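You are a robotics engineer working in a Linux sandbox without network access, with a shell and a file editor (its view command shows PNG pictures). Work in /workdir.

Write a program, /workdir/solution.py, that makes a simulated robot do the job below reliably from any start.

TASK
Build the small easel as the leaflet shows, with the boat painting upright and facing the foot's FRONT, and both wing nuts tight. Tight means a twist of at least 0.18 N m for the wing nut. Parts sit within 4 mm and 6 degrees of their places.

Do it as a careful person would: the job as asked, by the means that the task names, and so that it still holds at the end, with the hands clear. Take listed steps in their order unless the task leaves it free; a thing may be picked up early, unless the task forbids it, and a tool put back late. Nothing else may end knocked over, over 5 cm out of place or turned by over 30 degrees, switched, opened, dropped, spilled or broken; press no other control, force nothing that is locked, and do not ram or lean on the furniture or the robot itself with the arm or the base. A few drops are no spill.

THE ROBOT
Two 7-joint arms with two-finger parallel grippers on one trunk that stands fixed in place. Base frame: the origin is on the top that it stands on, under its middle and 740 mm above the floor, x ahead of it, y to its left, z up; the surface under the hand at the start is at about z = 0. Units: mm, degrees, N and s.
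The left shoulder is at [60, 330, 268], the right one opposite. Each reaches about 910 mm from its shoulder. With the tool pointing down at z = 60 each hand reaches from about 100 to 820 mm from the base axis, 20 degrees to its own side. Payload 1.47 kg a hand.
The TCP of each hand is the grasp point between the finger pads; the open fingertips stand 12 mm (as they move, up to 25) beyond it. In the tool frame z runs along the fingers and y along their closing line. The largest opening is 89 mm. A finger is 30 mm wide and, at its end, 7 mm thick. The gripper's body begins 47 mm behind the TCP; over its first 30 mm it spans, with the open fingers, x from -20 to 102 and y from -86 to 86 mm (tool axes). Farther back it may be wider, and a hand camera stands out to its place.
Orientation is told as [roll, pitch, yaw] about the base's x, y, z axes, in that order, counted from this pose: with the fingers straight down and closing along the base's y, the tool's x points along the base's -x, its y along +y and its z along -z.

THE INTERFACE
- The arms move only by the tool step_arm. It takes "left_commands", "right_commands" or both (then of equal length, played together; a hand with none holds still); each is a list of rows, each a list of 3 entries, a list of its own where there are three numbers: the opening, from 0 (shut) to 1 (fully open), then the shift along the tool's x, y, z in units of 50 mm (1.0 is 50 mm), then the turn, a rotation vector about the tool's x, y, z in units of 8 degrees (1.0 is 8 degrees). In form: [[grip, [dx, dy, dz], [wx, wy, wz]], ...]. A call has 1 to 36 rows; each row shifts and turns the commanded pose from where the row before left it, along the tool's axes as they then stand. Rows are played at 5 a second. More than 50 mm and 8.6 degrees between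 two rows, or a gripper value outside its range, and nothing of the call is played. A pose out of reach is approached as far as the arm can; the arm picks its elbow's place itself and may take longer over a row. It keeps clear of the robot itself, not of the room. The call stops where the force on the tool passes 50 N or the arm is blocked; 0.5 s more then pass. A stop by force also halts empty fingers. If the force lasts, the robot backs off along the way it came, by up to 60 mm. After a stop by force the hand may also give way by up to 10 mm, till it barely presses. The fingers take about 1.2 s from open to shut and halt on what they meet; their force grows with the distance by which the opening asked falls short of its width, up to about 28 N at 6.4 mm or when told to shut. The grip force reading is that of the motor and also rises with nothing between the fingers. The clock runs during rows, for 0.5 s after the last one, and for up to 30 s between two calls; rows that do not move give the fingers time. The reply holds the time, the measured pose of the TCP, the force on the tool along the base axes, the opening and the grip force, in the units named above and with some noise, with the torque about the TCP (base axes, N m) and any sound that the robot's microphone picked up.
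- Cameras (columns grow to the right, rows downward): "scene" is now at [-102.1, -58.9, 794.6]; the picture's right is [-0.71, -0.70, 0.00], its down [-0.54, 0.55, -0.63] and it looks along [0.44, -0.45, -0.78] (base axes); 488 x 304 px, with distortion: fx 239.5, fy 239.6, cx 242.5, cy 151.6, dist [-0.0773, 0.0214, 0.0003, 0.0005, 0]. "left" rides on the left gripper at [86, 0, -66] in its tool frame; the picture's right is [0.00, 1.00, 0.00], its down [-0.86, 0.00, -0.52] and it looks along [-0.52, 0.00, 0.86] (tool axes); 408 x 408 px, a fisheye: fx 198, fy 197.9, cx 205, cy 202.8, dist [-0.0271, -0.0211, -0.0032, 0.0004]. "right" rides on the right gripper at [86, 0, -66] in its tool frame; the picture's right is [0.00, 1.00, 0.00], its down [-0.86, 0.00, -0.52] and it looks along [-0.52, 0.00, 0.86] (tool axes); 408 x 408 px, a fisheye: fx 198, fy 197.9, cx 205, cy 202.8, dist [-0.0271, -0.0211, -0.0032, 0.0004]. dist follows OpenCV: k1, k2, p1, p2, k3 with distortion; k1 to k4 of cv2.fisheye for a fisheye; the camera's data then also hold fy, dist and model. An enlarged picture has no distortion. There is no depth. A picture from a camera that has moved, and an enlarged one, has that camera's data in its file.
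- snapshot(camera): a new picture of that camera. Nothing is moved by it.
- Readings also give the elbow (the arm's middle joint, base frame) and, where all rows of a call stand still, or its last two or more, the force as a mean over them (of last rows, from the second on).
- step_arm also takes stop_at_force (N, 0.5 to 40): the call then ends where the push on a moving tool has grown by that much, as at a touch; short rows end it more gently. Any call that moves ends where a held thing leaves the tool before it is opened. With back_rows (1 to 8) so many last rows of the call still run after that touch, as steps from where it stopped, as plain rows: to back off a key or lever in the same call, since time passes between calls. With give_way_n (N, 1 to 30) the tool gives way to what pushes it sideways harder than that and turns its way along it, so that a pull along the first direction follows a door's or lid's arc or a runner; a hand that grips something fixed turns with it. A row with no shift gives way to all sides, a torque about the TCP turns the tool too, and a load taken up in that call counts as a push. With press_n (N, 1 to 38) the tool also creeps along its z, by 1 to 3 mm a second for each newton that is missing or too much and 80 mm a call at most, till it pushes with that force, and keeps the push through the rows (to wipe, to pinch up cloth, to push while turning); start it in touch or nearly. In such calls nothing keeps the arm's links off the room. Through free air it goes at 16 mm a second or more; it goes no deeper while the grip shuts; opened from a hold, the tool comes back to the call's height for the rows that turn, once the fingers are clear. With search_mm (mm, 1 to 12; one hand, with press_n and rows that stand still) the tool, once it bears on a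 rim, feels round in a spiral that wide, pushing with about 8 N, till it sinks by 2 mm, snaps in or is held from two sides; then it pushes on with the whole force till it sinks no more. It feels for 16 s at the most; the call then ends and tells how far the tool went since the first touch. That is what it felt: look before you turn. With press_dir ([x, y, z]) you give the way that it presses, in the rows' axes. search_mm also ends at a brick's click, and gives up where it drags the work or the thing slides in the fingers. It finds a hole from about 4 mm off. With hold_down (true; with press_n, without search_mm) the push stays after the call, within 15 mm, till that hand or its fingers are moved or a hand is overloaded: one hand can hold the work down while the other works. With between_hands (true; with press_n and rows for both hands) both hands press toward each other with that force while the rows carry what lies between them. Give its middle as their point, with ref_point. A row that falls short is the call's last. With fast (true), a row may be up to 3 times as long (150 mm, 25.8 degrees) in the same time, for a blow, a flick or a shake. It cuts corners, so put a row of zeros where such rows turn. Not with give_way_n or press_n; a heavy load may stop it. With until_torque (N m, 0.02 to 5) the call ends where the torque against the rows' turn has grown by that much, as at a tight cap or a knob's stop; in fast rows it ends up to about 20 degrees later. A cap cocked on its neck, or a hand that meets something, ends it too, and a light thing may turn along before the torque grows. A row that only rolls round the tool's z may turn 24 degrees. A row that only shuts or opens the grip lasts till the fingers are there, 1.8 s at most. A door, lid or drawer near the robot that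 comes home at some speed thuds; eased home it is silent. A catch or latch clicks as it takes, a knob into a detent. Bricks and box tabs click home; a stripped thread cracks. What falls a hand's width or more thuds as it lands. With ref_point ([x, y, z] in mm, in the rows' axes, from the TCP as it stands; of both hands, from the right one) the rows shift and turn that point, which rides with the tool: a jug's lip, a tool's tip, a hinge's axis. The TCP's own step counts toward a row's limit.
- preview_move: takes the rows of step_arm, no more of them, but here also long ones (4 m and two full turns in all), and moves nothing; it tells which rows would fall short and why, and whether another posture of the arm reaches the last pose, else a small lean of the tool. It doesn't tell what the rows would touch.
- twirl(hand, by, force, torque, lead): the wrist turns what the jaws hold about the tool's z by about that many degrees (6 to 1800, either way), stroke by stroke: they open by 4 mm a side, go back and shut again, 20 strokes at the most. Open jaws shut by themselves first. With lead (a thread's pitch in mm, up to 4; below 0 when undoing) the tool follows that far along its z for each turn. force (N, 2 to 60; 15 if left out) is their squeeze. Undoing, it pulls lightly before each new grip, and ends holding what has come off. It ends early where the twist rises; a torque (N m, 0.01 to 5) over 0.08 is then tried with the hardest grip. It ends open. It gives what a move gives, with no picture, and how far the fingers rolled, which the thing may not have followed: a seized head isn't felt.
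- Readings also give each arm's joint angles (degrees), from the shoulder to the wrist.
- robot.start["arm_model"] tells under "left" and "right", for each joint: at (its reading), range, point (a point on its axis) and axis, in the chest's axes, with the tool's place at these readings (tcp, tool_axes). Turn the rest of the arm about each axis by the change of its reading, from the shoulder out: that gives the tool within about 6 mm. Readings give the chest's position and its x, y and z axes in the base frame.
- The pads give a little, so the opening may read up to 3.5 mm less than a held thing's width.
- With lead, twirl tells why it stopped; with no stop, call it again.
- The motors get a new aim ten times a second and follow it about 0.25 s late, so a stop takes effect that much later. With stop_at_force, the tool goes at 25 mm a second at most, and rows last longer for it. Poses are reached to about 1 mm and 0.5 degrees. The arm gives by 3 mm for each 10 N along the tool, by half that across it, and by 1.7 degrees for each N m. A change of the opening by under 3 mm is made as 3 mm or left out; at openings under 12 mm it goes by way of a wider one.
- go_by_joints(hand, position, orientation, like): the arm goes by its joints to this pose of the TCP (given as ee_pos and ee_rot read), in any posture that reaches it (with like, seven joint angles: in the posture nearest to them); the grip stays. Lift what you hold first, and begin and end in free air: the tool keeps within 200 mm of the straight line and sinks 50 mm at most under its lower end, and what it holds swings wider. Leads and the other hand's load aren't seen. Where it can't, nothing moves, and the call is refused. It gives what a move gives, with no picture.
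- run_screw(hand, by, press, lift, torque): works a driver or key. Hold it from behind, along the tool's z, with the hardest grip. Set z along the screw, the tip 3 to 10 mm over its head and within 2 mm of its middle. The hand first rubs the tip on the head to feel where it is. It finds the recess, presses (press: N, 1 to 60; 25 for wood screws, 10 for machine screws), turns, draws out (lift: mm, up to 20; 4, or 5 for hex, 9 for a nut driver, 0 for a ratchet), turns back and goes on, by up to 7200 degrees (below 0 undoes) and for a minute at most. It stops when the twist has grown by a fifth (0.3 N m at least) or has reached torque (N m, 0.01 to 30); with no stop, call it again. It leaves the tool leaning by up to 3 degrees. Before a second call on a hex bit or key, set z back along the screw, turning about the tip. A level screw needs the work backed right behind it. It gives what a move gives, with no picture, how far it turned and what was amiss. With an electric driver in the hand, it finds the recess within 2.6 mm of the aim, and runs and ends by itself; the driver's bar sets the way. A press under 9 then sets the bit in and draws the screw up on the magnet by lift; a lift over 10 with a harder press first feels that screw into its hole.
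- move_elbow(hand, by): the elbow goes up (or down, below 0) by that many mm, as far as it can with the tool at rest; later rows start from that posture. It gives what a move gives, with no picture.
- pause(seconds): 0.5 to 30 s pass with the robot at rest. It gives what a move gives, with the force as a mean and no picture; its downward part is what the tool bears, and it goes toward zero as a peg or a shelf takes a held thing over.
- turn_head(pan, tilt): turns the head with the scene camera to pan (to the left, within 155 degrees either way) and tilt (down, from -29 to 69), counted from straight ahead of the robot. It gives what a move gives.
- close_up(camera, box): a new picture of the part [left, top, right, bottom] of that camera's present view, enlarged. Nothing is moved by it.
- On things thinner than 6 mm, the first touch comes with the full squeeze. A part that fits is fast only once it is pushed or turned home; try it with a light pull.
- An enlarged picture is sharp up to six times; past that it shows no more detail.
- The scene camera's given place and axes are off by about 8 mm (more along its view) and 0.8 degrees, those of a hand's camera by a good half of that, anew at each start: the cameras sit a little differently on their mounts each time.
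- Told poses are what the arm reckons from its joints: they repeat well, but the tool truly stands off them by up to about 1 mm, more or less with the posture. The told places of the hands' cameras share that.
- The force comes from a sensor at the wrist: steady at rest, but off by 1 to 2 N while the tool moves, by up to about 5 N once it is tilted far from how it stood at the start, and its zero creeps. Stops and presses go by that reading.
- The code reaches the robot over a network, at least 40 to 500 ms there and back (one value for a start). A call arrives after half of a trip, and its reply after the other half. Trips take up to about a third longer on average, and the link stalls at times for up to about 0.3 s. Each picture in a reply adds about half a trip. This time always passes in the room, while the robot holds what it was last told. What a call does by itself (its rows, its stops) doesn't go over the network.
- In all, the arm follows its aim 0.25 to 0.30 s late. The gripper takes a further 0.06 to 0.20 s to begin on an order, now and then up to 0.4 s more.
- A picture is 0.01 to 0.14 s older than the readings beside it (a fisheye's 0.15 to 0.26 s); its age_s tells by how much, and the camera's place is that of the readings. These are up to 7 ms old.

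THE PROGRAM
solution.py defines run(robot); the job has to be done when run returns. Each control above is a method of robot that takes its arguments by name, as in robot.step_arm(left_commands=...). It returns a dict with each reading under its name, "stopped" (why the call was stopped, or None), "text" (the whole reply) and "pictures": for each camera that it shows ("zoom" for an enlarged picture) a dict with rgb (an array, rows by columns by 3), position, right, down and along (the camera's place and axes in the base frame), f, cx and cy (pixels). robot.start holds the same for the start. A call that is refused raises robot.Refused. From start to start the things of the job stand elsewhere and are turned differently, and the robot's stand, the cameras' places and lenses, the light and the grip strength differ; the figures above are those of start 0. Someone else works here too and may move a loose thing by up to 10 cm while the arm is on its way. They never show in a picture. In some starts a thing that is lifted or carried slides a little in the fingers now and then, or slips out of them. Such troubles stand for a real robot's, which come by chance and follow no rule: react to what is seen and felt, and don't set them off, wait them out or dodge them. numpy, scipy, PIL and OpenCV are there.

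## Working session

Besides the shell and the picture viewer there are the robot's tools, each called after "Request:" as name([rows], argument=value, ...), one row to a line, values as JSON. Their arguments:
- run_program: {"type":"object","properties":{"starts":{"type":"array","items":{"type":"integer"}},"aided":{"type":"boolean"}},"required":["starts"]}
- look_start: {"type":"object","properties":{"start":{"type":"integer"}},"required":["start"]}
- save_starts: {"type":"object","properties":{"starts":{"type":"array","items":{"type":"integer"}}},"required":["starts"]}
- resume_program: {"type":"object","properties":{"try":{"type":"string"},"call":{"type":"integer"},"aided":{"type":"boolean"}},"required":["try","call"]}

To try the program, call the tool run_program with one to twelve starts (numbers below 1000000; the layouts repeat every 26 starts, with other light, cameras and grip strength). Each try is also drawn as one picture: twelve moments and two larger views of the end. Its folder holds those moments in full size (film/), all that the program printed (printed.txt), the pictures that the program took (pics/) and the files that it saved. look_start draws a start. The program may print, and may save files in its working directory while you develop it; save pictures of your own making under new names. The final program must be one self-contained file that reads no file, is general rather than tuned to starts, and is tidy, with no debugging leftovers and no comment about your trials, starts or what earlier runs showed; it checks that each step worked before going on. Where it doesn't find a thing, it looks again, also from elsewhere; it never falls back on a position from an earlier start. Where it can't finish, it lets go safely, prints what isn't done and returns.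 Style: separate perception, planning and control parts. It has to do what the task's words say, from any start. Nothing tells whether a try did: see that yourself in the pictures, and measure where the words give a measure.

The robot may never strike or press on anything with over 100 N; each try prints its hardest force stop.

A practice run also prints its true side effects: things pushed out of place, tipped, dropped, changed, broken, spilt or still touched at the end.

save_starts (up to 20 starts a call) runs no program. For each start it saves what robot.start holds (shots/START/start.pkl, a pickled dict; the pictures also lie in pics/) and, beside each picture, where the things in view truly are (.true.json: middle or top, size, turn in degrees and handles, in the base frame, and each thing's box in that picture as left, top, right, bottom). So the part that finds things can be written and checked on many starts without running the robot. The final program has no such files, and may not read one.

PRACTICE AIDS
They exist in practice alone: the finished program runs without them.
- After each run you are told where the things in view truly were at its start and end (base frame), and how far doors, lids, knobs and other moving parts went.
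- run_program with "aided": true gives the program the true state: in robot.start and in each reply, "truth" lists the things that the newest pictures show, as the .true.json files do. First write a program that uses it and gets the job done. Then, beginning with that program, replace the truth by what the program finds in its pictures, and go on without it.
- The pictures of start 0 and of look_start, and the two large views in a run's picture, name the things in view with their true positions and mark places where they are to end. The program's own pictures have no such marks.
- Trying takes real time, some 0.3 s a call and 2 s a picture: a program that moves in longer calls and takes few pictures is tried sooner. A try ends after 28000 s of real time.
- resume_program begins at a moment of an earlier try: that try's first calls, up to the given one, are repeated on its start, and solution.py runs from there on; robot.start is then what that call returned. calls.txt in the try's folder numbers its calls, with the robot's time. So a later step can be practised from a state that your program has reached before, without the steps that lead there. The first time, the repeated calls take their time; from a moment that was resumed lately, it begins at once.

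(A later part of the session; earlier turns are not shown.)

```bash
cd /workdir/dev; cat src/c_catalogue.py src/d_vision.py
```

```text
# ======================================================================================
# The catalogue. A part's frame is that of the built easel: x right, y back, z up.
# ======================================================================================

CAMERA = pose((86, 0, -66), np.c_[Y, unit([-0.8565, 0, -0.5162]), unit([-0.5162, 0, 0.8565])])
WIDEST = 88.8


def fingertip_depth(opening):
    """How far the fingertips stand beyond the TCP; they swing on links 55 mm long."""
    return np.sqrt(55 ** 2 - (opening / 2 - 8.9) ** 2) - 30


@functools.lru_cache(maxsize=None)
def hand_shape(opening):
    tip, pad = fingertip_depth(opening), opening / 2
    hand = Shape()
    for side in (1, -1):
        hand.add_solid(box_corners(box(-16, 16, side * pad, side * (pad + 7), tip - 48, tip)))
        hand.add_solid(box_corners(box(-16, 16, side * pad, side * (pad + 13), tip - 48, tip - 12)))
        hand.add_solid(box_corners(box(-16, 16, side * (pad + 4), side * (pad + 19), tip - 54, tip - 36)))
        hand.add_solid(box_corners(box(-8, 8, side * (pad + 10), side * (56 + 0.35 * opening), -85, tip - 45)))
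    return hand.add_solid(box_corners(box(-26, 26, -54, 54, -80, -44)))


@functools.lru_cache(maxsize=None)
def hand_boxes(opening):
    """The room that the fingers, the gripper's body, its camera and the wrist take."""
    body = [box(-38, 38, -54, 54, -180, -80), box(-62, -38, -18, 18, -120, -78),
            box(68, 108, -15, 15, -100, -58), box(30, 80, -7, 7, -126, -80)]
    return hand_shape(opening).boxes + Boxes.of(body) + Boxes.of([box(-10, 10, -10, 10, -270, -200)], radius=34)


@dataclass
class Grasp:
    """The tool's pose in the part's frame, the part's width between the pads, and how poor a hold it is."""

    tool: np.ndarray
    width: float
    cost: float


def pinches(points, across, width, leans, depths, cost=0.0, asides=(0,)):
    """Grasps that close along `across` on each point, the better ones first in each list.

    The tool points down, but for its lean about the closing line, which raises the camera.
    The fingertips end a depth beyond the point, and their middle lies aside of it.
    """
    grasps = []
    for (a, point), (b, lean), (c, depth), (d, aside), side in itertools.product(
            *map(enumerate, (points, leans, depths, asides)), (1, -1)):
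        closing = side * unit(across)
        down = -Z if abs(closing[2]) < 0.5 else Y
        tool = pose(point, np.c_[np.cross(closing, down), closing, down]) @ turn(Y, lean)
        grasps.append(Grasp(tool @ shift(x=aside, z=depth - fingertip_depth(width)), width, cost + a + b + c + d))
    return grasps


def along_x(offsets, y, z):
    return [(x, y, z) for x in offsets]


@dataclass(eq=False)
class Kind:
    """A kind of thing."""

    name: str
    shape: Shape
    rests: list = field(default_factory=lambda: [np.eye(4)])    # turns in which it can lie, the usual one first
    twins: list = field(default_factory=lambda: [np.eye(4)])    # turns that leave it the same
    places: list = field(default_factory=list)                  # its poses in the foot's frame
    grasps: list = field(default_factory=list)                  # for building it in
    carries: list = field(default_factory=list)                 # further grasps, for moving it on the table
    travel: float = 0.0                                         # how far above its place it is free of the easel
    stand_off: float = 0.0                                      # how far in front of that it waits
    play: tuple = (0.6, 0.6)                                    # how widely to feel for its place, along tool x and y

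    def waiting(self, target):
        """The pose in which it waits before it is lowered to the target."""
        return shift(z=self.travel + 22) @ target @ shift(y=-self.stand_off)

    def resting(self, x, y, yaw, rest=0):
        """The pose in which it lies on the table with its middle over (x, y)."""
        turned = turn(Z, yaw) @ self.rests[rest] @ pose(-self.shape.middle)
        return shift(x, y, -apply(turned, self.shape.corners)[:, 2].min()) @ turned


HALF_TURN = [np.eye(4), turn(Z, 180)]
ON_FACE, ON_BACK, UPSIDE_DOWN = turn(X, 90), turn(X, -90), turn(X, 180)
SPAN, UPRIGHT_Y = 70, -5
LEANS = (0, 15, -15, 30, -30)


def make_foot():
    shape = Shape().add_blocks(
        both_sides(box(54, 86, -85, 85, 0, 28), box(54, 86, -45, -21, 28, 44)) + [box(-54, 54, -70.5, -45, 7, 28)],
        both_sides(box(61.8, 78.2, -12.2, 2.2, 6, 28), box(54, 86, 46.5, 63.5, 15.5, 28)))
    return Kind('foot', shape.add_print(np.array([[-30, -67, 28], [30, -67, 28], [30, -49, 28], [-30, -49, 28]]), Z))


def make_rail():
    shape = Shape().add_blocks([box(-86, 86, -8, 8, 12, 26), box(-53.5, 53.5, -8, 8, 0, 12)])
    return Kind('back rail', shape, [np.eye(4), ON_FACE, UPSIDE_DOWN], HALF_TURN, [shift(0, 55, 3.5)],
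                pinches(along_x((0, 20, -20), 0, 14), Y, 16, LEANS, (10, 5, 0)),
                pinches(along_x((45, -45, 70, -70), 0, 18), Y, 16, LEANS, (8,), 4), travel=28, play=(0.3, 0.45))


def make_upright():
    shape = Shape().add_blocks([box(-14, 14, -7, 7, 22, 38)])
    shape.add_hull(np.vstack([box_corners(box(-8, 8, -7, 7, 1.5, 22)), box_corners(box(-6.6, 6.6, -5.6, 5.6, 0, 1))]))
    shape.add_hull(np.vstack([box_corners(box(-10, 10, -7, 7, 38, 210.5)), box_corners(box(-7, 7, -4, 4, 211, 214))]))
    shape.drop_edges(lambda x, y, z: np.isin(z, (22, 38)) & (np.abs(x) < 10) & (np.abs(y) < 7))
    shape.warm = False
    shape.add_cylinder(3, 214, 237.5, rims=(1,))

    def by_the_shaft(leans):
        points = [(0, 0, z) for z in (100, 120, 80, 140, 160)]
        depths = (5 - 16 * np.abs(np.cos(np.radians(leans)))) / np.abs(np.sin(np.radians(leans)))
        return sum((pinches(points, X, 20, [lean], [depth], cost) for cost, (lean, depth) in enumerate(zip(leans, depths))), [])

    return Kind('upright', shape, [ON_BACK], HALF_TURN, [shift(x, UPRIGHT_Y, 6) for x in (-SPAN, SPAN)],
                by_the_shaft((-55, -45, -65, -75, -90)), by_the_shaft((-90, 90, 110, -110, 70)), travel=22, play=(1.4, 0.7))


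def make_ledge():
    shape = Shape().add_blocks([box(-135, 135, -27, 27, 0, 12)], both_sides(box(59.3, 80.7, 5.3, 20.7, 0, 12)))
    shape.add_hull(np.vstack([box_corners(box(-85, 85, -19.5, -13.5, 12, 18)), box_corners(box(-85, 85, -17, -16, 19, 21))]))
    for x in (-113, 113):
        shape.add_circle(15.5, 12, 1, -1, x, -3)
    carries = sum((pinches(along_x((x, -x), 0, 6), Y, 54, [lean], [4.5 - abs(lean) / 3.6], (x / 35) ** 2 + abs(lean) / 12)
                   for x in (15, 35, 55, 75, 95) for lean in LEANS + (45, -45)), [])
    return Kind('ledge', shape, places=[shift(0, -18, 44)], grasps=pinches([(0, -16.5, 12.6)], Y, 6, (0,), (0,)),
                carries=carries, travel=200)


def make_painting():
    shape = Shape(warm=False).add_blocks([box(-80, 80, -8, 8, 0, 120)])
    grasps = pinches(along_x((0, 15, -15, 30, -30), 0, 110), Y, 16, (0, -10, 10, -20, 20, -30, 30), (12, 6))
    return Kind('painting', shape, [np.eye(4), ON_BACK, ON_FACE], places=[shift(0, -21.5, 56)], grasps=grasps,
                travel=12, stand_off=28, play=(0.2, 0.9))


def make_clamp():
    shape = Shape().add_blocks([box(-95, 95, -23, 23, 8, 22), box(-40, 40, -21, -17, 0, 8), box(-40, 40, 2, 6, 0, 8)],
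                               both_sides(box(59.3, 80.7, 1.3, 16.7, 8, 22)))
    return Kind('canvas clamp', shape, [shift(), UPSIDE_DOWN], places=[shift(0, -14, 168)],
                grasps=pinches(along_x((0, 15, -15), 0, 15), Y, 46, LEANS, (10, 5)),
                carries=pinches(along_x((45, -45, 75, -75), 0, 15), Y, 46, LEANS, (7,), 4), travel=76)


def make_head_rail():
    shape = Shape().add_blocks([box(-92, 92, -12, 12, 0, 12)])
    for x in (-SPAN, SPAN):
        shape.add_circle(4, 12, 1, -1, x).add_circle(4, 0, -1, -1, x)
    return Kind('head rail', shape, [np.eye(4), ON_FACE], HALF_TURN, [shift(0, UPRIGHT_Y, 220)],
                pinches(along_x((0, 20, -20), 0, 6), Y, 24, LEANS, (4.5, 0, -4)),
                pinches(along_x((45, -45, 75, -75), 0, 6), Y, 24, LEANS, (4.5, 0), 4), travel=24)


def make_nut():
    shape = Shape(1.2).add_cylinder(8.5, 0, 10).add_circle(3.1, 10, 1, -1).add_circle(3.1, 0, -1, -1)
    wing = [(6.5, 10.2), (8, 3), (12, 3.1), (18.9, 13.3), (18.3, 21), (12.2, 21)]
    for side in (1, -1):
        shape.add_hull([(side * x, y, z) for x, z in wing for y in (-2, 2)])
    by_the_tips = sum((pinches([(0, 0, 16)], X, 37.5, [lean], [4.6], cost, [-np.sign(lean) * 10.5])
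                       for cost, lean in enumerate((-35, 40, -45, 45, 55, 60))), [])
    return Kind('wing nut', shape, [np.eye(4), ON_FACE], HALF_TURN, [shift(x, UPRIGHT_Y, 232) for x in (-SPAN, SPAN)],
                pinches([(0, 0, 12.7)], Y, 4, (0,), (0,)), by_the_tips, travel=12)


def make_cup():
    shape = Shape(warm=False).add_cylinder(18.5, 14, 32).add_cylinder(15, 0, 14, rims=(-1,)).add_circle(16, 32, 1, -1)
    rounds = [turn(Z, angle) for angle in range(0, 360, 20)]

    def all_round(leans, depths):
        return sum((pinches([(0, 0, 24)], apply(T, Y), 37, leans, depths) for T in rounds[:9]), [])

    return Kind('dipper cup', shape, twins=rounds, places=[shift(x, -21, 42) for x in (-113, 113)],
                grasps=all_round((-30, -40, -20, 30, 40), (2, -2)), carries=all_round((0,), (10,)), travel=14)


def make_holder():
    return Kind('holder', Shape().add_blocks([box(-60, 60, -30, 30, 0, 7), box(-60, 60, 9.5, 20, 7, 29),
                                              box(-60, 60, -20, -9.5, 7, 29)]), twins=HALF_TURN)


BOARD = shift(0, -96.5, 2) @ turn(X, -30)


def make_leaflet():
    shape = Shape(warm=False).add_solid(box_corners(box(-210, 210, 0, 110, 0, 160)), BOARD)
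    shape.add_solid(box_corners(box(-210, 210, 0, 45, 160, 305)), BOARD)
    return Kind('leaflet', shape.add_solid(box_corners(box(-210, 210, 0, 97, 0, 100))))


FOOT, RAIL, UPRIGHT, LEDGE, PAINTING = make_foot(), make_rail(), make_upright(), make_ledge(), make_painting()
CLAMP, HEAD_RAIL, NUT, CUP = make_clamp(), make_head_rail(), make_nut(), make_cup()
HOLDER, LEAFLET = make_holder(), make_leaflet()
LEAFLET_STEPS = [RAIL, UPRIGHT, UPRIGHT, LEDGE, PAINTING, CLAMP, HEAD_RAIL, NUT, NUT, CUP, CUP]


@dataclass(eq=False)
class Thing:
    """A thing as last seen; `doubt` is how many mm its pose may be off, `place` where it was built in."""

    kind: Kind
    pose: np.ndarray
    doubt: float = 1.0
    place: np.ndarray = None

    @property
    def middle(self):
        return apply(self.pose, self.kind.shape.middle)


class Scene(list):
    """The things on the table."""

    def of_kind(self, kind):
        return [thing for thing in self if thing.kind is kind]

    def loose(self, kind):
        return [thing for thing in self.of_kind(kind) if thing.place is None]

    def built(self, kind):
        return [thing for thing in self.of_kind(kind) if thing.place is not None]

    @property
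    def foot(self):
        return self.of_kind(FOOT)[0]

    def free_places(self, kind):
        return [place for place in kind.places if not any(thing.place is place for thing in self)]

    def steps_left(self):
        return [kind for kind in dict.fromkeys(LEAFLET_STEPS) for _ in self.free_places(kind)]

    def around(self, *things):
        """The (shape, pose) pairs of all but these things."""
        return [(other.kind.shape, other.pose) for other in self if other not in things]


# ======================================================================================
# Perception, part 1: pictures, and fitting shapes to their edges
# ======================================================================================

class View:
    """A picture with its camera. `mount` is how the camera truly sits against its told pose."""

    def __init__(self, picture, mount=None, blockers=()):
        self.picture = picture
        self.rgb = picture['rgb']
        self.told = pose(picture['position'], np.c_[picture['right'], picture['down'], picture['along']])
        self.mount = np.eye(4) if mount is None else mount
        self.blockers = list(blockers)
        self.size = np.array(self.rgb.shape[1::-1])
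        self.smooth = cv2.GaussianBlur(self.rgb.astype(np.float32), (0, 0), 0.7)

    @property
    def camera(self):
        return self.told @ self.mount

    def pixels(self, local):
        """Where points, given in the camera's frame, lie in the picture."""
        p = self.picture
        x, y, z = np.moveaxis(local, -1, 0)
        if p.get('model') == 'fisheye':
            r = np.hypot(x, y) + 1e-9
            t = np.minimum(np.arctan2(r, z), 1.3)
            gain = t * np.polyval(np.r_[p['dist'][::-1], 1], t * t) / r
        else:
            gain = 1 / np.maximum(z, 1e-3)
            if 'dist' in p:
                r2 = np.minimum((x * x + y * y) * gain * gain, 2.5)
                gain = gain * (1 + p['dist'][0] * r2 + p['dist'][1] * r2 * r2)
        return np.stack([p['f'] * x * gain + p['cx'], p.get('fy', p['f']) * y * gain + p['cy']], -1)

    def project(self, points):
        return self.pixels(apply(inverse(self.camera), points))

    def within(self, pixels, border=3):
        inside = ((pixels > border) & (pixels < self.size - 1 - border)).all(-1)
        if self.picture.get('model') == 'fisheye':
            inside &= np.linalg.norm(pixels - self.size / 2, axis=-1) < self.size[0] / 2 - 6 - border
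        return inside

    def clear(self, points, things=()):
        """Which points are hidden neither by the gripper nor by the (shape, pose) pairs."""
        seen = np.ones(len(points), bool)
        for shape, T in self.blockers + list(things):
            back = inverse(T)
            seen[seen] = ~shape.hides(apply(back, points[seen]), apply(back, self.camera[:3, 3]))
        return seen

    def sample(self, pixels):
        flat = np.clip(pixels, -9, 9999).astype(np.float32).reshape(len(pixels), -1, 2)
        values = cv2.remap(self.smooth, flat[..., 0], flat[..., 1], cv2.INTER_LINEAR, borderMode=cv2.BORDER_REPLICATE)
        return values.reshape(pixels.shape[:-1] + (3,))


def tones(rgb):
    """Lightness, red against blue, and green against both, on a scale that the exposure does not change."""
    return np.log(rgb + 12) @ np.array([[1 / 3, 1, -0.5], [1 / 3, 0, 1], [1 / 3, -1, -0.5]], np.float32)


def warmth(tone):
    """From 0 to 1, how much a colour is that of wood or brass and not that of the grey table."""
    return np.clip((tone[..., 1] - 0.24) / 0.24, 0, 1)


class EdgeScan:
    """The edges of a shape that a view should show, with the picture's contrast across each."""

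    STEPS = 2

    def __init__(self, view, shape, T, pivot, reach, others=()):
        edges = shape.edges
        to_camera = inverse(view.camera) @ T
        eye = inverse(to_camera)[:3, 3]
        sight = unit(eye - edges[:, :3])
        first, second = np.sum(edges[:, 6:9] * sight, 1), np.sum(edges[:, 9:12] * sight, 1)
        kind = edges[:, 12]
        outline = (first * second < 0) & (kind != Shape.GROOVE)
        keep = np.where(outline, (np.maximum(first, second) > 0.06) | (kind == Shape.ROUND),
                        (np.minimum(first, second) > 0) & (kind != Shape.ROUND))
        keep &= np.abs(np.sum(edges[:, 3:6] * sight, 1)) < 0.97
        local = apply(to_camera, edges[:, :3])
        keep &= (local[:, 2] > 5) & view.within(view.pixels(local))
        keep[keep] = ~shape.hides(edges[keep, :3], eye)
        keep[keep] = view.clear(apply(T, edges[keep, :3]), others)
        self.view, self.count = view, int(keep.sum())
        if not self.count:
            return
        edges, local, self.outline = edges[keep], local[keep], outline[keep]
        self.points, self.pixels = edges[:, :3], view.pixels(local)
        slope = np.stack([view.pixels(local + 0.01 * axis) - self.pixels for axis in np.eye(3)], -1) / 0.01
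        along = unit(np.einsum('nij,nj->ni', slope, edges[:, 3:6] @ to_camera[:3, :3].T))
        normals = np.c_[-along[:, 1], along[:, 0]]
        across = np.einsum('ni,nij->nj', normals, slope)
        outward = np.sum(across * ((edges[:, 6:9] + edges[:, 9:12]) @ to_camera[:3, :3].T), 1)
        flip = np.where(outward < 0, -1.0, 1.0)[:, None]
        self.normals, self.scale = normals * flip, np.linalg.norm(across, axis=1)
        across = unit(across * flip) @ (inverse(pivot) @ view.camera)[:3, :3].T
        self.jacobian = np.c_[across, np.radians(np.cross(apply(inverse(pivot) @ T, self.points), across))]
        self._read(along, int(np.clip(np.ceil(reach * np.median(self.scale)), 3, 70)))
        self.warm = edges[:, 13] > 0
        sides = np.where(self.outline[:, None], self.inner, np.minimum(self.inner, self.outer))
        self.contrast *= np.where(self.warm[:, None], 0.15 + 0.85 * sides, 1)

    def _read(self, along, half):
        k = self.STEPS
        offsets = np.arange(-(half + 2) * k, (half + 2) * k + 1) / k
        lines = self.pixels[:, None] + offsets[:, None] * self.normals[:, None]
        colours = sum(self.view.sample(lines + side * along[:, None]) for side in (-1.5, 0, 1.5)) / 3
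        profile = tones(colours)
        self.steepness = np.linalg.norm(colours[:, 3 * k:-k] - colours[:, k:-3 * k], axis=2)
        self.offsets = offsets[2 * k:-2 * k]
        self.inner, self.outer = warmth(profile[:, :-4 * k]), warmth(profile[:, 4 * k:])
        change = profile[:, 3 * k:-k] - profile[:, k:-3 * k]
        self.contrast = np.linalg.norm(change, axis=2) * self.view.within(lines[:, 2 * k:-2 * k], 1)

    def votes(self, twists, blur):
        """How well the picture bears out each small motion of the shape."""
        merit = np.clip((self.contrast - 0.02) / 0.16, 0, 1)
        merit += 0.7 * (self.outline & self.warm)[:, None] * np.clip(self.inner - self.outer, 0, 1)
        width = max(blur * np.median(self.scale) * self.STEPS, 1)
        merit = cv2.dilate(merit.astype(np.float32), np.ones((1, int(width) | 1), np.uint8))
        merit = cv2.GaussianBlur(merit, (int(4 * width) | 1, 1), 0.7 * width)
        merit[:, [0, -1]] = 0
        moved = (twists @ (self.jacobian * self.scale[:, None] * self.STEPS).T).round().astype(int)
        columns = np.clip(moved + merit.shape[1] // 2, 0, merit.shape[1] - 1)
        return merit[np.arange(self.count), columns].sum(1)

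    def nearest(self, spread):
        """For each point the likeliest edge: how many mm off it lies, and how far to trust it."""
        c = self.contrast
        peak = np.zeros_like(c, bool)
        peak[:, 1:-1] = (c[:, 1:-1] >= c[:, :-2]) & (c[:, 1:-1] > c[:, 2:])
        width = np.maximum(spread * self.scale, 1.2)[:, None]
        merit = peak * np.clip(c - 0.02, 0, 0.25) * np.exp(-0.5 * (self.offsets / width) ** 2)
        rows, best = np.arange(self.count), np.clip(merit.argmax(1), 2, c.shape[1] - 3)
        trust = np.clip((c[rows, best] - 0.025) / 0.07, 0, 1) * (merit.max(1) > 1e-4)
        best += np.argmax([self.steepness[rows, best + d] for d in (-1, 0, 1)], 0) - 1
        before, at, after = (self.steepness[rows, best + d] for d in (-1, 0, 1))
        fine = np.clip(0.5 * (before - after) / np.minimum(before - 2 * at + after, -1e-9), -1, 1)
        return (self.offsets[best] + fine / self.STEPS) / self.scale, trust


@dataclass
class Fit:
    """A fitted pose; `support` is the share of the outline in view that the pictures bear out."""

    pose: np.ndarray
    support: float = 0.0
    points: int = 0
    information: np.ndarray = None


def fit_shape(shape, guess, views, spread, pivot=None, others=()):
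    """Fit a shape's pose to the views.

    `spread` tells how far off the guess may be: three shifts and three turns in the axes of
    `pivot`, which is by default the shape's middle with the base's axes.
    """
    pivot = pose(apply(guess, shape.middle)) if pivot is None else pivot
    spread = np.asarray(spread, float)
    size = np.linalg.norm(apply(inverse(pivot) @ guess, shape.corners), axis=1).max()
    sway = np.hypot(spread[:3].max(), np.radians(spread[3:].max()) * size * 0.7)
    twist = np.zeros(6)
    chance = np.random.default_rng(0)

    def scans(reach):
        moved = pivot @ twist_pose(twist)
        found = [EdgeScan(view, shape, moved @ inverse(pivot) @ guess, pose(moved[:3, 3], pivot[:3, :3]), reach, others)
                 for view in views]
        return [scan for scan in found if scan.count]

    share = 1.0
    while sway * share > 0.5:
        trials = chance.normal(size=(700, 6)) * spread * share
        trials[0] = 0
        found = scans(3 * sway * share)
        if not found:
            return Fit(guess)
        votes = sum(scan.votes(trials, 0.22 * sway * share) for scan in found) / sum(scan.count for scan in found)
        twist += trials[np.argmax(votes - 0.003 * np.sum(((twist + trials) / spread) ** 2, 1))]
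        share *= 0.45
    for width in (1.2, 0.8, 0.6, 0.45, 0.45):
        found = scans(2.5 * width)
        if not found:
            return Fit(guess)
        misses, trust = np.concatenate([scan.nearest(width) for scan in found], 1)
        scale, outline, jacobian = (np.concatenate([getattr(scan, name) for scan in found])
                                    for name in ('scale', 'outline', 'jacobian'))
        noise = np.hypot(0.5, 0.9 / scale)
        weight = trust / (1 + (misses / np.maximum(width, 0.8 / scale)) ** 2) ** 2 / noise ** 2 * min(1, 100 / len(scale))
        # Blur makes a whole outline look wider or narrower, which must not be taken for distance.
        swell = 0.4 * outline / scale
        shared = weight * swell / np.sqrt(1 + weight @ swell ** 2)
        weighted = jacobian.T * weight - np.outer(jacobian.T @ shared, shared)
        information = weighted @ jacobian
        twist += np.linalg.solve(information + np.diag(spread ** -2), weighted @ misses - twist / spread ** 2)
    agrees = (np.abs(misses) < np.maximum(0.7, 1.2 / scale)) & (trust > 0.2)
    return Fit(pivot @ twist_pose(twist) @ inverse(pivot) @ guess,
               float(agrees[outline].sum() / max(outline.sum(), 12)), int(agrees.sum()), information)


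def calibrate(shape, guess, groups):
    """How the hand's camera sits on its mount, from groups of views of one thing; and the thing's pose."""
    pivot = pose(apply(guess, shape.middle))
    arm_error = np.diag([0.3] * 3 + [0.1] * 3) ** 2
    state = np.zeros(12)

    def unpack(values):
        return twist_pose(values[:6]), pivot @ twist_pose(values[6:]) @ inverse(pivot) @ guess

    def misses(values):
        mount, T = unpack(values)
        parts = [values[:6] / [4, 4, 4, 0.6, 0.6, 0.6], [(T[2, 3] / 0.7)], T[2, :2] / 0.003]
        for view, fit, weight in fits:
            seen = view.camera @ inverse(view.told @ mount) @ T
            parts.append(weight @ pose_twist(inverse(pivot) @ seen @ inverse(fit.pose) @ pivot))
        return np.concatenate(parts)

    for spread in ([7, 7, 5, 0.6, 0.6, 2], [2, 2, 2, 0.5, 0.5, 0.5], [0.9, 0.9, 0.9, 0.3, 0.3, 0.3]):
        mount, T = unpack(state)
        fits = []
        for views in groups:
            for view in views:
                view.mount = mount
            fit = fit_shape(shape, T, views, spread, pivot)
            if fit.support > 0.55:
                doubt = np.linalg.inv(fit.information + 1e-3 * np.eye(6)) + arm_error
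                fits.append((views[0], fit, np.linalg.cholesky(np.linalg.inv(doubt)).T))
        state = least_squares(misses, state, loss='soft_l1').x
    print('calib', len(fits), state.round(2), np.abs(misses(state)[9:]).reshape(-1, 6).max(1).round(1), [round(f.support, 2) for _, f, _ in fits])  # DEV
    return unpack(state) if len(fits) >= 3 else None
```

```bash
cd /workdir/dev; cat src/f_kinematics.py src/g_planning.py
```

```text
# ======================================================================================
# Planning, part 1: the arm's kinematics
# ======================================================================================

class Chain:
    """Forward and inverse kinematics of one arm, for many postures at once."""

    def __init__(self, readings, hand):
        model = readings['arm_model'][hand]
        chest = pose(readings['chest position'], np.array(readings['chest axes']).T)
        self.reference = np.array(model['at'], float)
        self.limits = np.array(model['range'], float)
        self.points = apply(chest, model['point'])
        self.axes = unit(np.array(model['axis']) @ chest[:3, :3].T)
        tool_axes = Rotation.from_matrix(np.array(model['tool_axes']).T).as_matrix()
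        self.tool = chest @ pose(model['tcp'], tool_axes)
        self.skew = np.array([np.cross(np.eye(3), axis) for axis in self.axes])
        self.shoulder = self.points[1]

    def forward(self, postures):
        """The tool's poses, and each joint's place and axis."""
        angles = np.radians(np.atleast_2d(postures) - self.reference)
        count = len(angles)
        R, t = np.tile(np.eye(3), (count, 1, 1)), np.zeros((count, 3))
        places, axes = np.empty((2, count, 7, 3))
        for k, (point, skew) in enumerate(zip(self.points, self.skew)):
            places[:, k], axes[:, k] = R @ point + t, R @ self.axes[k]
            a = angles[:, k, None, None]
            R = R @ (np.eye(3) + np.sin(a) * skew + (1 - np.cos(a)) * (skew @ skew))
            t = places[:, k] - R @ point
        tools = np.tile(np.eye(4), (count, 1, 1))
        tools[:, :3, :3], tools[:, :3, 3] = R @ self.tool[:3, :3], R @ self.tool[:3, 3] + t
        return tools, places, axes

    def solve(self, goals, seeds, rounds=40):
        """Postures near the seeds that reach the goals, the third joint kept; and which ones do."""
        q = np.atleast_2d(seeds).astype(float)
        goals = np.broadcast_to(goals, (len(q), 4, 4))
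        error = np.zeros((len(q), 6))
        busy = np.arange(len(q))
        for _ in range(rounds):
            tools, places, axes = self.forward(q[busy])
            twist = Rotation.from_matrix(goals[busy, :3, :3] @ tools[:, :3, :3].transpose(0, 2, 1)).as_rotvec()
            error[busy] = np.c_[(goals[busy, :3, 3] - tools[:, :3, 3]) / 300, twist]
            J = np.concatenate([np.cross(axes, tools[:, None, :3, 3] - places) / 300, axes], 2)
            J[:, 2] = 0
            size = np.linalg.norm(error[busy], axis=1)
            damping = (1e-4 + 0.05 * size ** 2)[:, None, None] * np.eye(6)
            step = J @ np.linalg.solve(J.transpose(0, 2, 1) @ J + damping, error[busy, :, None])
            q[busy] += np.degrees(np.clip(step[..., 0], -0.5, 0.5))
            busy = busy[size > 1e-4]
            if not len(busy):
                break
        return q, np.linalg.norm(error, axis=1) < 1e-3

    def roll_sense(self, posture):
        """1 if the last joint's reading rises as the tool turns about its z, else -1."""
        tools, _, axes = self.forward(posture)
        return np.sign(axes[0, 6] @ tools[0, :3, 2])

    def slack(self, postures):
        """How far each posture is from the nearest joint limit, the elbow's aside."""
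        return np.delete(np.minimum(postures - self.limits[:, 0], self.limits[:, 1] - postures), 3, -1).min(-1)

    def seeds(self, goals, swivel=0.0):
        """Rough elbow-up postures for the goals, with the wrist bent either way."""
        goals = np.reshape(goals, (-1, 4, 4))
        wrists = goals[:, :3, 3] - 247 * goals[:, :3, 2] - self.shoulder
        side = np.sign(self.axes[0, 2])
        q = np.tile([0.0, 10, swivel, 100, 0, 60, 0], (len(goals), 1))
        q[:, 0] = side * np.degrees(np.arctan2(wrists[:, 1], wrists[:, 0])) - swivel
        span = np.clip(np.linalg.norm(wrists, axis=1), 150, 635)
        q[:, 3] = 157 - 2 * np.degrees(np.arcsin(span / 650)) + 46
        q[:, 1] = 100 - np.degrees(np.arcsin(np.clip(wrists[:, 2] / span, -1, 1))) - 0.55 * q[:, 3]
        _, _, axes = self.forward(q)
        forearm, hinge, aim = side * axes[:, 4], axes[:, 5], goals[:, :3, 2]
        q[:, 4] = side * np.degrees(np.arctan2(np.sum(aim * hinge, 1), np.sum(aim * np.cross(hinge, forearm), 1)))
        q[:, 5] = np.degrees(np.arccos(np.clip(np.sum(aim * forearm, 1), -1, 1)))
        other = q.copy()
        other[:, 4] -= 180 * np.where(q[:, 4] > 0, 1, -1)
        other[:, 5] *= -1
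        q = np.stack([q, other], 1).reshape(-1, 7)
        left = self.forward(q)[0][:, :3, :3].transpose(0, 2, 1) @ np.repeat(goals[:, :3, :3], 2, 0)
        q[:, 6] = side * np.degrees(np.arctan2(left[:, 1, 0], left[:, 0, 0]))
        return q

    def postures(self, goals, swivel=0.0):
        """For each goal two postures, and which of them reach it."""
        goals = np.reshape(goals, (-1, 4, 4))
        q, reached = self.solve(np.repeat(goals, 2, 0), self.seeds(goals, swivel))
        return ((q + 180) % 360 - 180).reshape(-1, 2, 7), reached.reshape(-1, 2)


# ======================================================================================
# Planning, part 2: free ways, grasps and places to look from
# ======================================================================================

TABLE = Boxes.of([box(-2000, 2000, -2000, 2000, -100, 0)])
HOVER = 55


def raised(T, height):
    return shift(z=height) @ T


def line(A, B, step=8.0):
    """Poses along the straight way between two poses."""
    distance, angle = apart(A, B)
    return np.array([between(A, B, share) for share in np.linspace(0, 1, int(max(distance / step, angle / 4)) + 2)])


def capsules(starts, ends, radius):
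    along = unit(ends - starts)
    across = unit(np.cross(along, [0.3, 0.5, 0.81]))
    frames = np.tile(np.eye(4), (len(starts), 1, 1))
    frames[:, :3] = np.stack([across, np.cross(along, across), along, (starts + ends) / 2], -1)
    return Boxes(frames, np.outer(np.linalg.norm(ends - starts, axis=1) / 2, Z), np.full(len(starts), float(radius)))


def nearest_place(scene, kind, T):
    return min(scene.free_places(kind), key=lambda place: apart(scene.foot.pose @ place, T)[0])


@dataclass
class Transfer:
    """How to bring a thing to a target pose: the grasp, the jaws' opening round it, and the postures over both ends."""

    thing: Thing
    target: np.ndarray
    grasp: Grasp
    opening: float
    hover: np.ndarray
    entry: np.ndarray
    cost: float


class Planner:
    """Plans for one arm among the things on the table."""

    SLACK = 14
    ROOM = 16
    AWKWARD = 8

    def __init__(self, chain, scene):
        self.chain, self.scene = chain, scene
        x, y, _ = chain.shoulder
        self.trunk = Boxes.of([box(-25, 25, -25, 25, 0, 900), box(x - 25, x + 25, y - 25, y + 25, 0, 290),
                               box(x - 25, x + 25, -y - 25, -y + 25, 0, 700)], radius=42)

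    def obstacles(self, without=()):
        """The boxes of the table, which comes first, and of the things."""
        return sum((thing.kind.shape.boxes.at(thing.pose, thing.doubt) for thing in self.scene if thing not in without), TABLE)

    def tool_room(self, tools, bulk, obstacles):
        """The room that is left round `bulk`, boxes that ride with the tool, at each of the poses."""
        return bulk.at(tools).gaps(obstacles + self.trunk).reshape(-1, len(bulk.radii)).min(1)

    def arm_room(self, postures, obstacles):
        """The room round the arm's links, whose struts stand out to one side."""
        _, places, axes = self.chain.forward(postures)
        shoulder, elbow, wrist = places[:, 1], places[:, 3], places[:, 5]
        upper, fore = (axes[:, k] * np.sign(np.sum(axes[:, k] * way, 1))[:, None]
                       for k, way in ((2, elbow - shoulder), (4, wrist - elbow)))
        waist, knee, side = shoulder + 135 * upper, wrist - 245 * fore, -68 * axes[:, 3]
        links = [(waist, waist - 60 * axes[:, 1]), (waist, shoulder + 250 * upper), (elbow, elbow + side),
                 (elbow + side, knee + side), (knee + side, knee), (knee, wrist), (wrist - 110 * fore, wrist - 42 * axes[:, 5])]
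        return capsules(*(np.concatenate(ends) for ends in zip(*links)), 48).gaps(obstacles).reshape(len(links), -1).min(0)

    def strain(self, postures):
        """A cost that grows toward the joints' limits, the stretched arm and the folded wrist."""
        q = np.atleast_2d(postures)
        excess = [45 - self.chain.slack(q), 0.5 * (q[:, 3] - 150), 45 - q[:, 3], q[:, 5] - 105, -35 - q[:, 5],
                  0.5 * (np.abs(q[:, 4]) - 75), 0.6 * (22 - np.abs(q[:, 5]))]
        return (np.maximum(excess, 0) / 8).sum(0)

    def allowed(self, postures):
        q = np.atleast_2d(postures)
        return (self.chain.slack(q) > self.SLACK) & (q[:, 3] > 30) & (q[:, 3] < 177) & (q[:, 5] < 132)

    def posture_for(self, tools, obstacles, near=None):
        """The easiest posture at the first pose from which the arm can follow all of them, and its strain."""
        best = None, np.inf
        options, reached = self.chain.postures(tools[0])
        for seed in options[0][reached[0]] if near is None else [near]:
            q, ok = self.chain.solve(tools, np.tile(seed, (len(tools), 1)))
            steady = np.abs(np.diff(q, axis=0)).max(initial=0) < 25
            if ok.all() and steady and self.allowed(q).all() and self.arm_room(q, obstacles).min() > 0:
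                best = min(best, (q[0], self.strain(q).max()), key=lambda option: option[1])
        return best

    def escape(self, tool, bulk, obstacles, posture=None):
        """The end of a short straight way out into free room, or None."""
        here = self.tool_room(tool, bulk, obstacles)[0]
        if here >= self.ROOM:
            return tool
        inward = unit((self.chain.shoulder - tool[:3, 3]) * [1, 1, 0])
        sideways = [unit(Z + 1.5 * side) for side in ring(1, 0, count=8)]
        for direction in [Z, -tool[:3, 2], unit(Z + inward)] + sideways:
            tools = np.array([pose(direction * length) @ tool for length in range(0, 260, 5)])
            room = self.tool_room(tools, bulk, obstacles)
            free = np.argmax(room >= self.ROOM)
            if free and room[:free].min() > min(here - 0.5, 1.5):
                if posture is None or self.posture_for(tools[:free + 1], TABLE, posture)[0] is not None:
                    return tools[free]
        return None

    def _heights(self, posture):
        """Postures with the tool higher up and, where it has to be, nearer to the shoulder."""
        tool = self.chain.forward(posture)[0][0]
        reach = (tool[:3, 3] - self.chain.shoulder) * [1, 1, 0]
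        steps = itertools.product((50, 110, 180, 260, 340), (0, 0.15, 0.35, -0.4))
        tools = np.array([pose(Z * rise - share * reach) @ tool for rise, share in steps])
        q, ok = self.chain.solve(tools, np.tile(posture, (len(tools), 1)))
        return q[ok & self.allowed(q)]

    def route(self, start, goal, bulk, obstacles):
        """Postures by way of which the arm gets from one posture to another, or None."""
        middle = (start + goal) / 2
        nodes = np.vstack([start, goal, self._heights(start), self._heights(goal), self._heights(middle)])
        tools = self.chain.forward(nodes)[0]
        places = tools[:, :3, 3]
        lengths = (np.linalg.norm(nodes[:, None] - nodes, axis=2) + 0.3 * np.linalg.norm(places[:, None] - places, axis=2) + 15)
        ends_room = self.tool_room(tools[:2], bulk, obstacles)

        def wanted(points):
            away = np.linalg.norm(points[:, None] - places[:2], axis=2)
            return np.minimum(np.minimum(ends_room - 1, 6) + 0.15 * away, self.ROOM).min(1)

        def free(a, b):
            count = int(np.abs(nodes[a] - nodes[b]) @ [12, 12, 6, 8, 4, 5, 2.5] / 22) + 3
            q = np.linspace(nodes[a], nodes[b], count)
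            passed = self.chain.forward(q)[0]
            return ((self.tool_room(passed, bulk, obstacles) >= wanted(passed[:, :3, 3])).all()
                    and self.arm_room(q, obstacles).min() > min(0, self.arm_room(start, obstacles)[0] - 1))

        cramped = self.tool_room(tools, bulk, obstacles) < wanted(places)
        lengths[cramped] = lengths[:, cramped] = np.inf
        checked = set()
        for _ in range(400):
            total, before = dijkstra(lengths, indices=0, return_predecessors=True)
            if not np.isfinite(total[1]):
                break
            path = [1]
            while path[0]:
                path.insert(0, before[path[0]])
            for a, b in zip(path, path[1:]):
                if (a, b) not in checked and not free(a, b):
                    lengths[a, b] = lengths[b, a] = np.inf
                    break
                checked.add((a, b))
            else:
                return nodes[path[1:]]
        return None

    def way(self, start, goal, bulk, obstacles):
        """A whole way between two postures: a pose to leave by, postures to pass, and the last pose; or None."""
        ends = []
        for posture in (start, goal):
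            tool = self.chain.forward(posture)[0][0]
            clear = self.escape(tool, bulk, obstacles, posture)
            clear = tool if clear is None else clear
            ends.append((tool, clear, self.chain.solve(clear, posture)[0][0]))
        postures = self.route(ends[0][2], ends[1][2], bulk, obstacles)
        return None if postures is None else (ends[0][1], postures, ends[1][0])

    def picking(self, thing, grasp, obstacles):
        """The jaws' opening, the posture over the thing and a cost for this grasp; None if it won't do."""
        tool = thing.pose @ grasp.tool
        if tool[2, 2] > -0.4 or abs(tool[2, 1]) > 0.35:
            return None
        if self.tool_room(tool, hand_boxes(grasp.width), obstacles)[0] < 0.5:
            return None
        way = line(raised(tool, HOVER), tool)
        for narrowness, spare in enumerate((22, 14, 9, 6)):
            opening = min(grasp.width + spare, WIDEST)
            if self.tool_room(way, hand_boxes(opening), obstacles[1:]).min() > min(spare / 4, 3):
                posture, strain = self.posture_for(way, obstacles)
                return None if posture is None else (opening, posture, strain + narrowness)
        return None

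    def placing(self, kind, grasp, target, obstacles):
        """The posture over the target and a cost for putting a thing there with this grasp; None if it won't do."""
        tool = target @ grasp.tool
        opened = hand_boxes(min(grasp.width + 8, WIDEST))
        if self.tool_room(tool, opened, obstacles)[0] < 0.3:
            return None
        on_table = apply(target, kind.shape.middle)[2] < 16
        if on_table:
            way = line(raised(tool, HOVER), tool)
        else:
            way = np.vstack([line(kind.waiting(target) @ grasp.tool, raised(tool, kind.travel)), line(raised(tool, kind.travel), tool)])
        room = self.tool_room(way, hand_boxes(grasp.width), obstacles[1:]).min()
        posture, strain = self.posture_for(way, obstacles) if room > 0.3 else (None, 0)
        if posture is None or self.escape(tool, opened, obstacles + kind.shape.boxes.at(target)) is None:
            return None
        if kind is NUT and not on_table:
            strain += abs(posture[6] + 90 * self.chain.roll_sense(posture)) / 15
        return posture, strain + max(0, 4 - room) / 4

    def transfer(self, thing, targets, grasps):
        """The best way to bring the thing to one of the target poses, or None."""
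        obstacles = self.obstacles([thing])
        best = None
        for grasp in sorted(grasps, key=lambda grasp: grasp.cost):
            if best and grasp.cost >= best.cost - 0.3:
                break
            pick = self.picking(thing, grasp, obstacles)
            for target in targets if pick and not (best and grasp.cost + pick[2] >= best.cost) else ():
                place = self.placing(thing.kind, grasp, target, obstacles)
                if place:
                    cost = grasp.cost + pick[2] + place[1] + np.abs(pick[1] - place[0]).max() / 300
                    if not best or cost < best.cost:
                        best = Transfer(thing, target, grasp, pick[0], pick[1], place[0], cost)
        return best

    def fitting(self, thing):
        """The best way to build the thing in from where it lies, or None."""
        kind = thing.kind
        turns = [turn(Z, angle) for angle in range(0, 360, 20)] if kind is NUT else kind.twins
        targets = [self.scene.foot.pose @ place @ T for place in self.scene.free_places(kind) for T in turns]
        return self.transfer(thing, targets, kind.grasps)

    def next_fitting(self, kind):
        return min(filter(None, map(self.fitting, self.scene.loose(kind))), key=lambda transfer: transfer.cost, default=None)

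    def hindered(self):
        """Go through the remaining steps in thought.

        Yields each part that could hardly be built in from where it lies, with its double in the scene
        as it would then be, a planner for that scene, and the cost of building it in all the same.
        """
        scene = Scene(replace(thing) for thing in self.scene)
        later = Planner(self.chain, scene)
        for kind in scene.steps_left():
            transfer = later.next_fitting(kind)
            double = transfer.thing if transfer else min(scene.loose(kind), key=lambda thing: np.linalg.norm(thing.middle - self.chain.shoulder))
            if transfer is None or transfer.cost > self.AWKWARD:
                yield self.scene[scene.index(double)], double, later, transfer.cost if transfer else np.inf
            double.place = nearest_place(scene, kind, transfer.target if transfer else double.pose)
            double.pose, double.doubt = scene.foot.pose @ double.place, 0.5

    def free_spots(self, thing):
        """Poses in which the thing would lie clear of the others and of the finished easel, the handiest first."""
        kind, shoulder = thing.kind, self.chain.shoulder
        standing = np.vstack([apply(other.pose, other.kind.shape.corners) for other in self.scene] + [shoulder, shoulder * [1, -1, 1]])
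        borders = ConvexHull(standing[:, :2]).equations
        grid = np.array(list(itertools.product(np.arange(100, 800, 30.0), np.arange(-900, 400, 30.0))))
        reach = np.linalg.norm(grid - shoulder[:2], axis=1)
        turns = range(0, 360 // min(len(kind.twins), 2), 20) if kind is not CUP else [0]
        lying = np.array([kind.resting(0, 0, yaw) for yaw in turns])
        spots = np.array([shift(*place) @ lying for place in grid[(reach > 280) & (reach < 700)]]).reshape(-1, 4, 4)
        bounds = np.c_[kind.shape.corners.min(0), kind.shape.corners.max(0)]
        corners = spots[:, :2, :3] @ box_corners(bounds).T + spots[:, :2, 3:]
        spots = spots[(borders[:, :2] @ corners + borders[:, 2:]).max((1, 2)) < 0]
        easel = sum((part.shape.boxes.at(self.scene.foot.pose @ part.places, 15) for part in (LEDGE, UPRIGHT)), self.trunk)
        room = Boxes.of([bounds]).at(spots).gaps(self.obstacles([thing])[1:] + easel, 50)
        middles = spots[:, :3, :3] @ kind.shape.middle + spots[:, :3, 3]
        effort = (np.linalg.norm(middles - thing.middle, axis=1) / 4 - 3 * room
                  + np.abs(np.linalg.norm(middles - shoulder, axis=1) - 540) / 3)
        order = np.argsort(effort)
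        return spots[order[room[order] > 12]]

    def detour(self, thing, double, later, cost):
        """A way to move a hindered thing to where it can be built in from, or None."""
        kind = thing.kind
        obstacles = self.obstacles([thing])
        grasps = [grasp for grasp in kind.grasps + kind.carries if self.picking(thing, grasp, obstacles)]
        grasps = sorted(grasps, key=lambda grasp: grasp.cost)[:30]
        spots = self.free_spots(thing) if grasps else []
        best, least = None, cost - 3
        for spot in itertools.chain(spots[:12], spots[12::max(len(spots) // 40, 1)]):
            double.pose = spot
            onward = later.fitting(double)
            targets = [raised(spot @ twin, 2.5 if kind is NUT else 0) for twin in kind.twins]
            transfer = self.transfer(thing, targets, grasps) if onward and onward.cost < least else None
            if transfer:
                best, least = transfer, onward.cost - 1
                if least < 2:
                    break
        return best

    def stations(self, target, distance, slants, bulk, bearings=range(0, 360, 30)):
        """Postures from which the hand's camera has the target in plain sight, the easiest first.

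        A slant is the angle between the line of sight and the vertical; above 0 the tool leans further than the camera.
        """
        obstacles = self.obstacles()
        eyes = np.array([pose(target) @ turn(Z, way) @ pose(axes=TOOL_DOWN) @ turn(Y, 31 - slant)
                         @ pose(axes=CAMERA[:3, :3]) @ shift(z=-distance) for slant in slants for way in bearings])
        tools = eyes @ inverse(CAMERA)
        near = target + unit(eyes[:, :3, 3] - target) * 75
        good = (self.tool_room(tools, bulk, obstacles) > self.ROOM) & (capsules(eyes[:, :3, 3], near, 4).gaps(obstacles) > 0)
        if not good.any():
            return np.zeros((0, 7))
        q, reached = self.chain.postures(tools[good])
        q = q[reached]
        if len(q):
            q = q[self.allowed(q) & (self.arm_room(q, obstacles) > 5)]
        return q[np.argsort(self.strain(q), kind='stable')]
```

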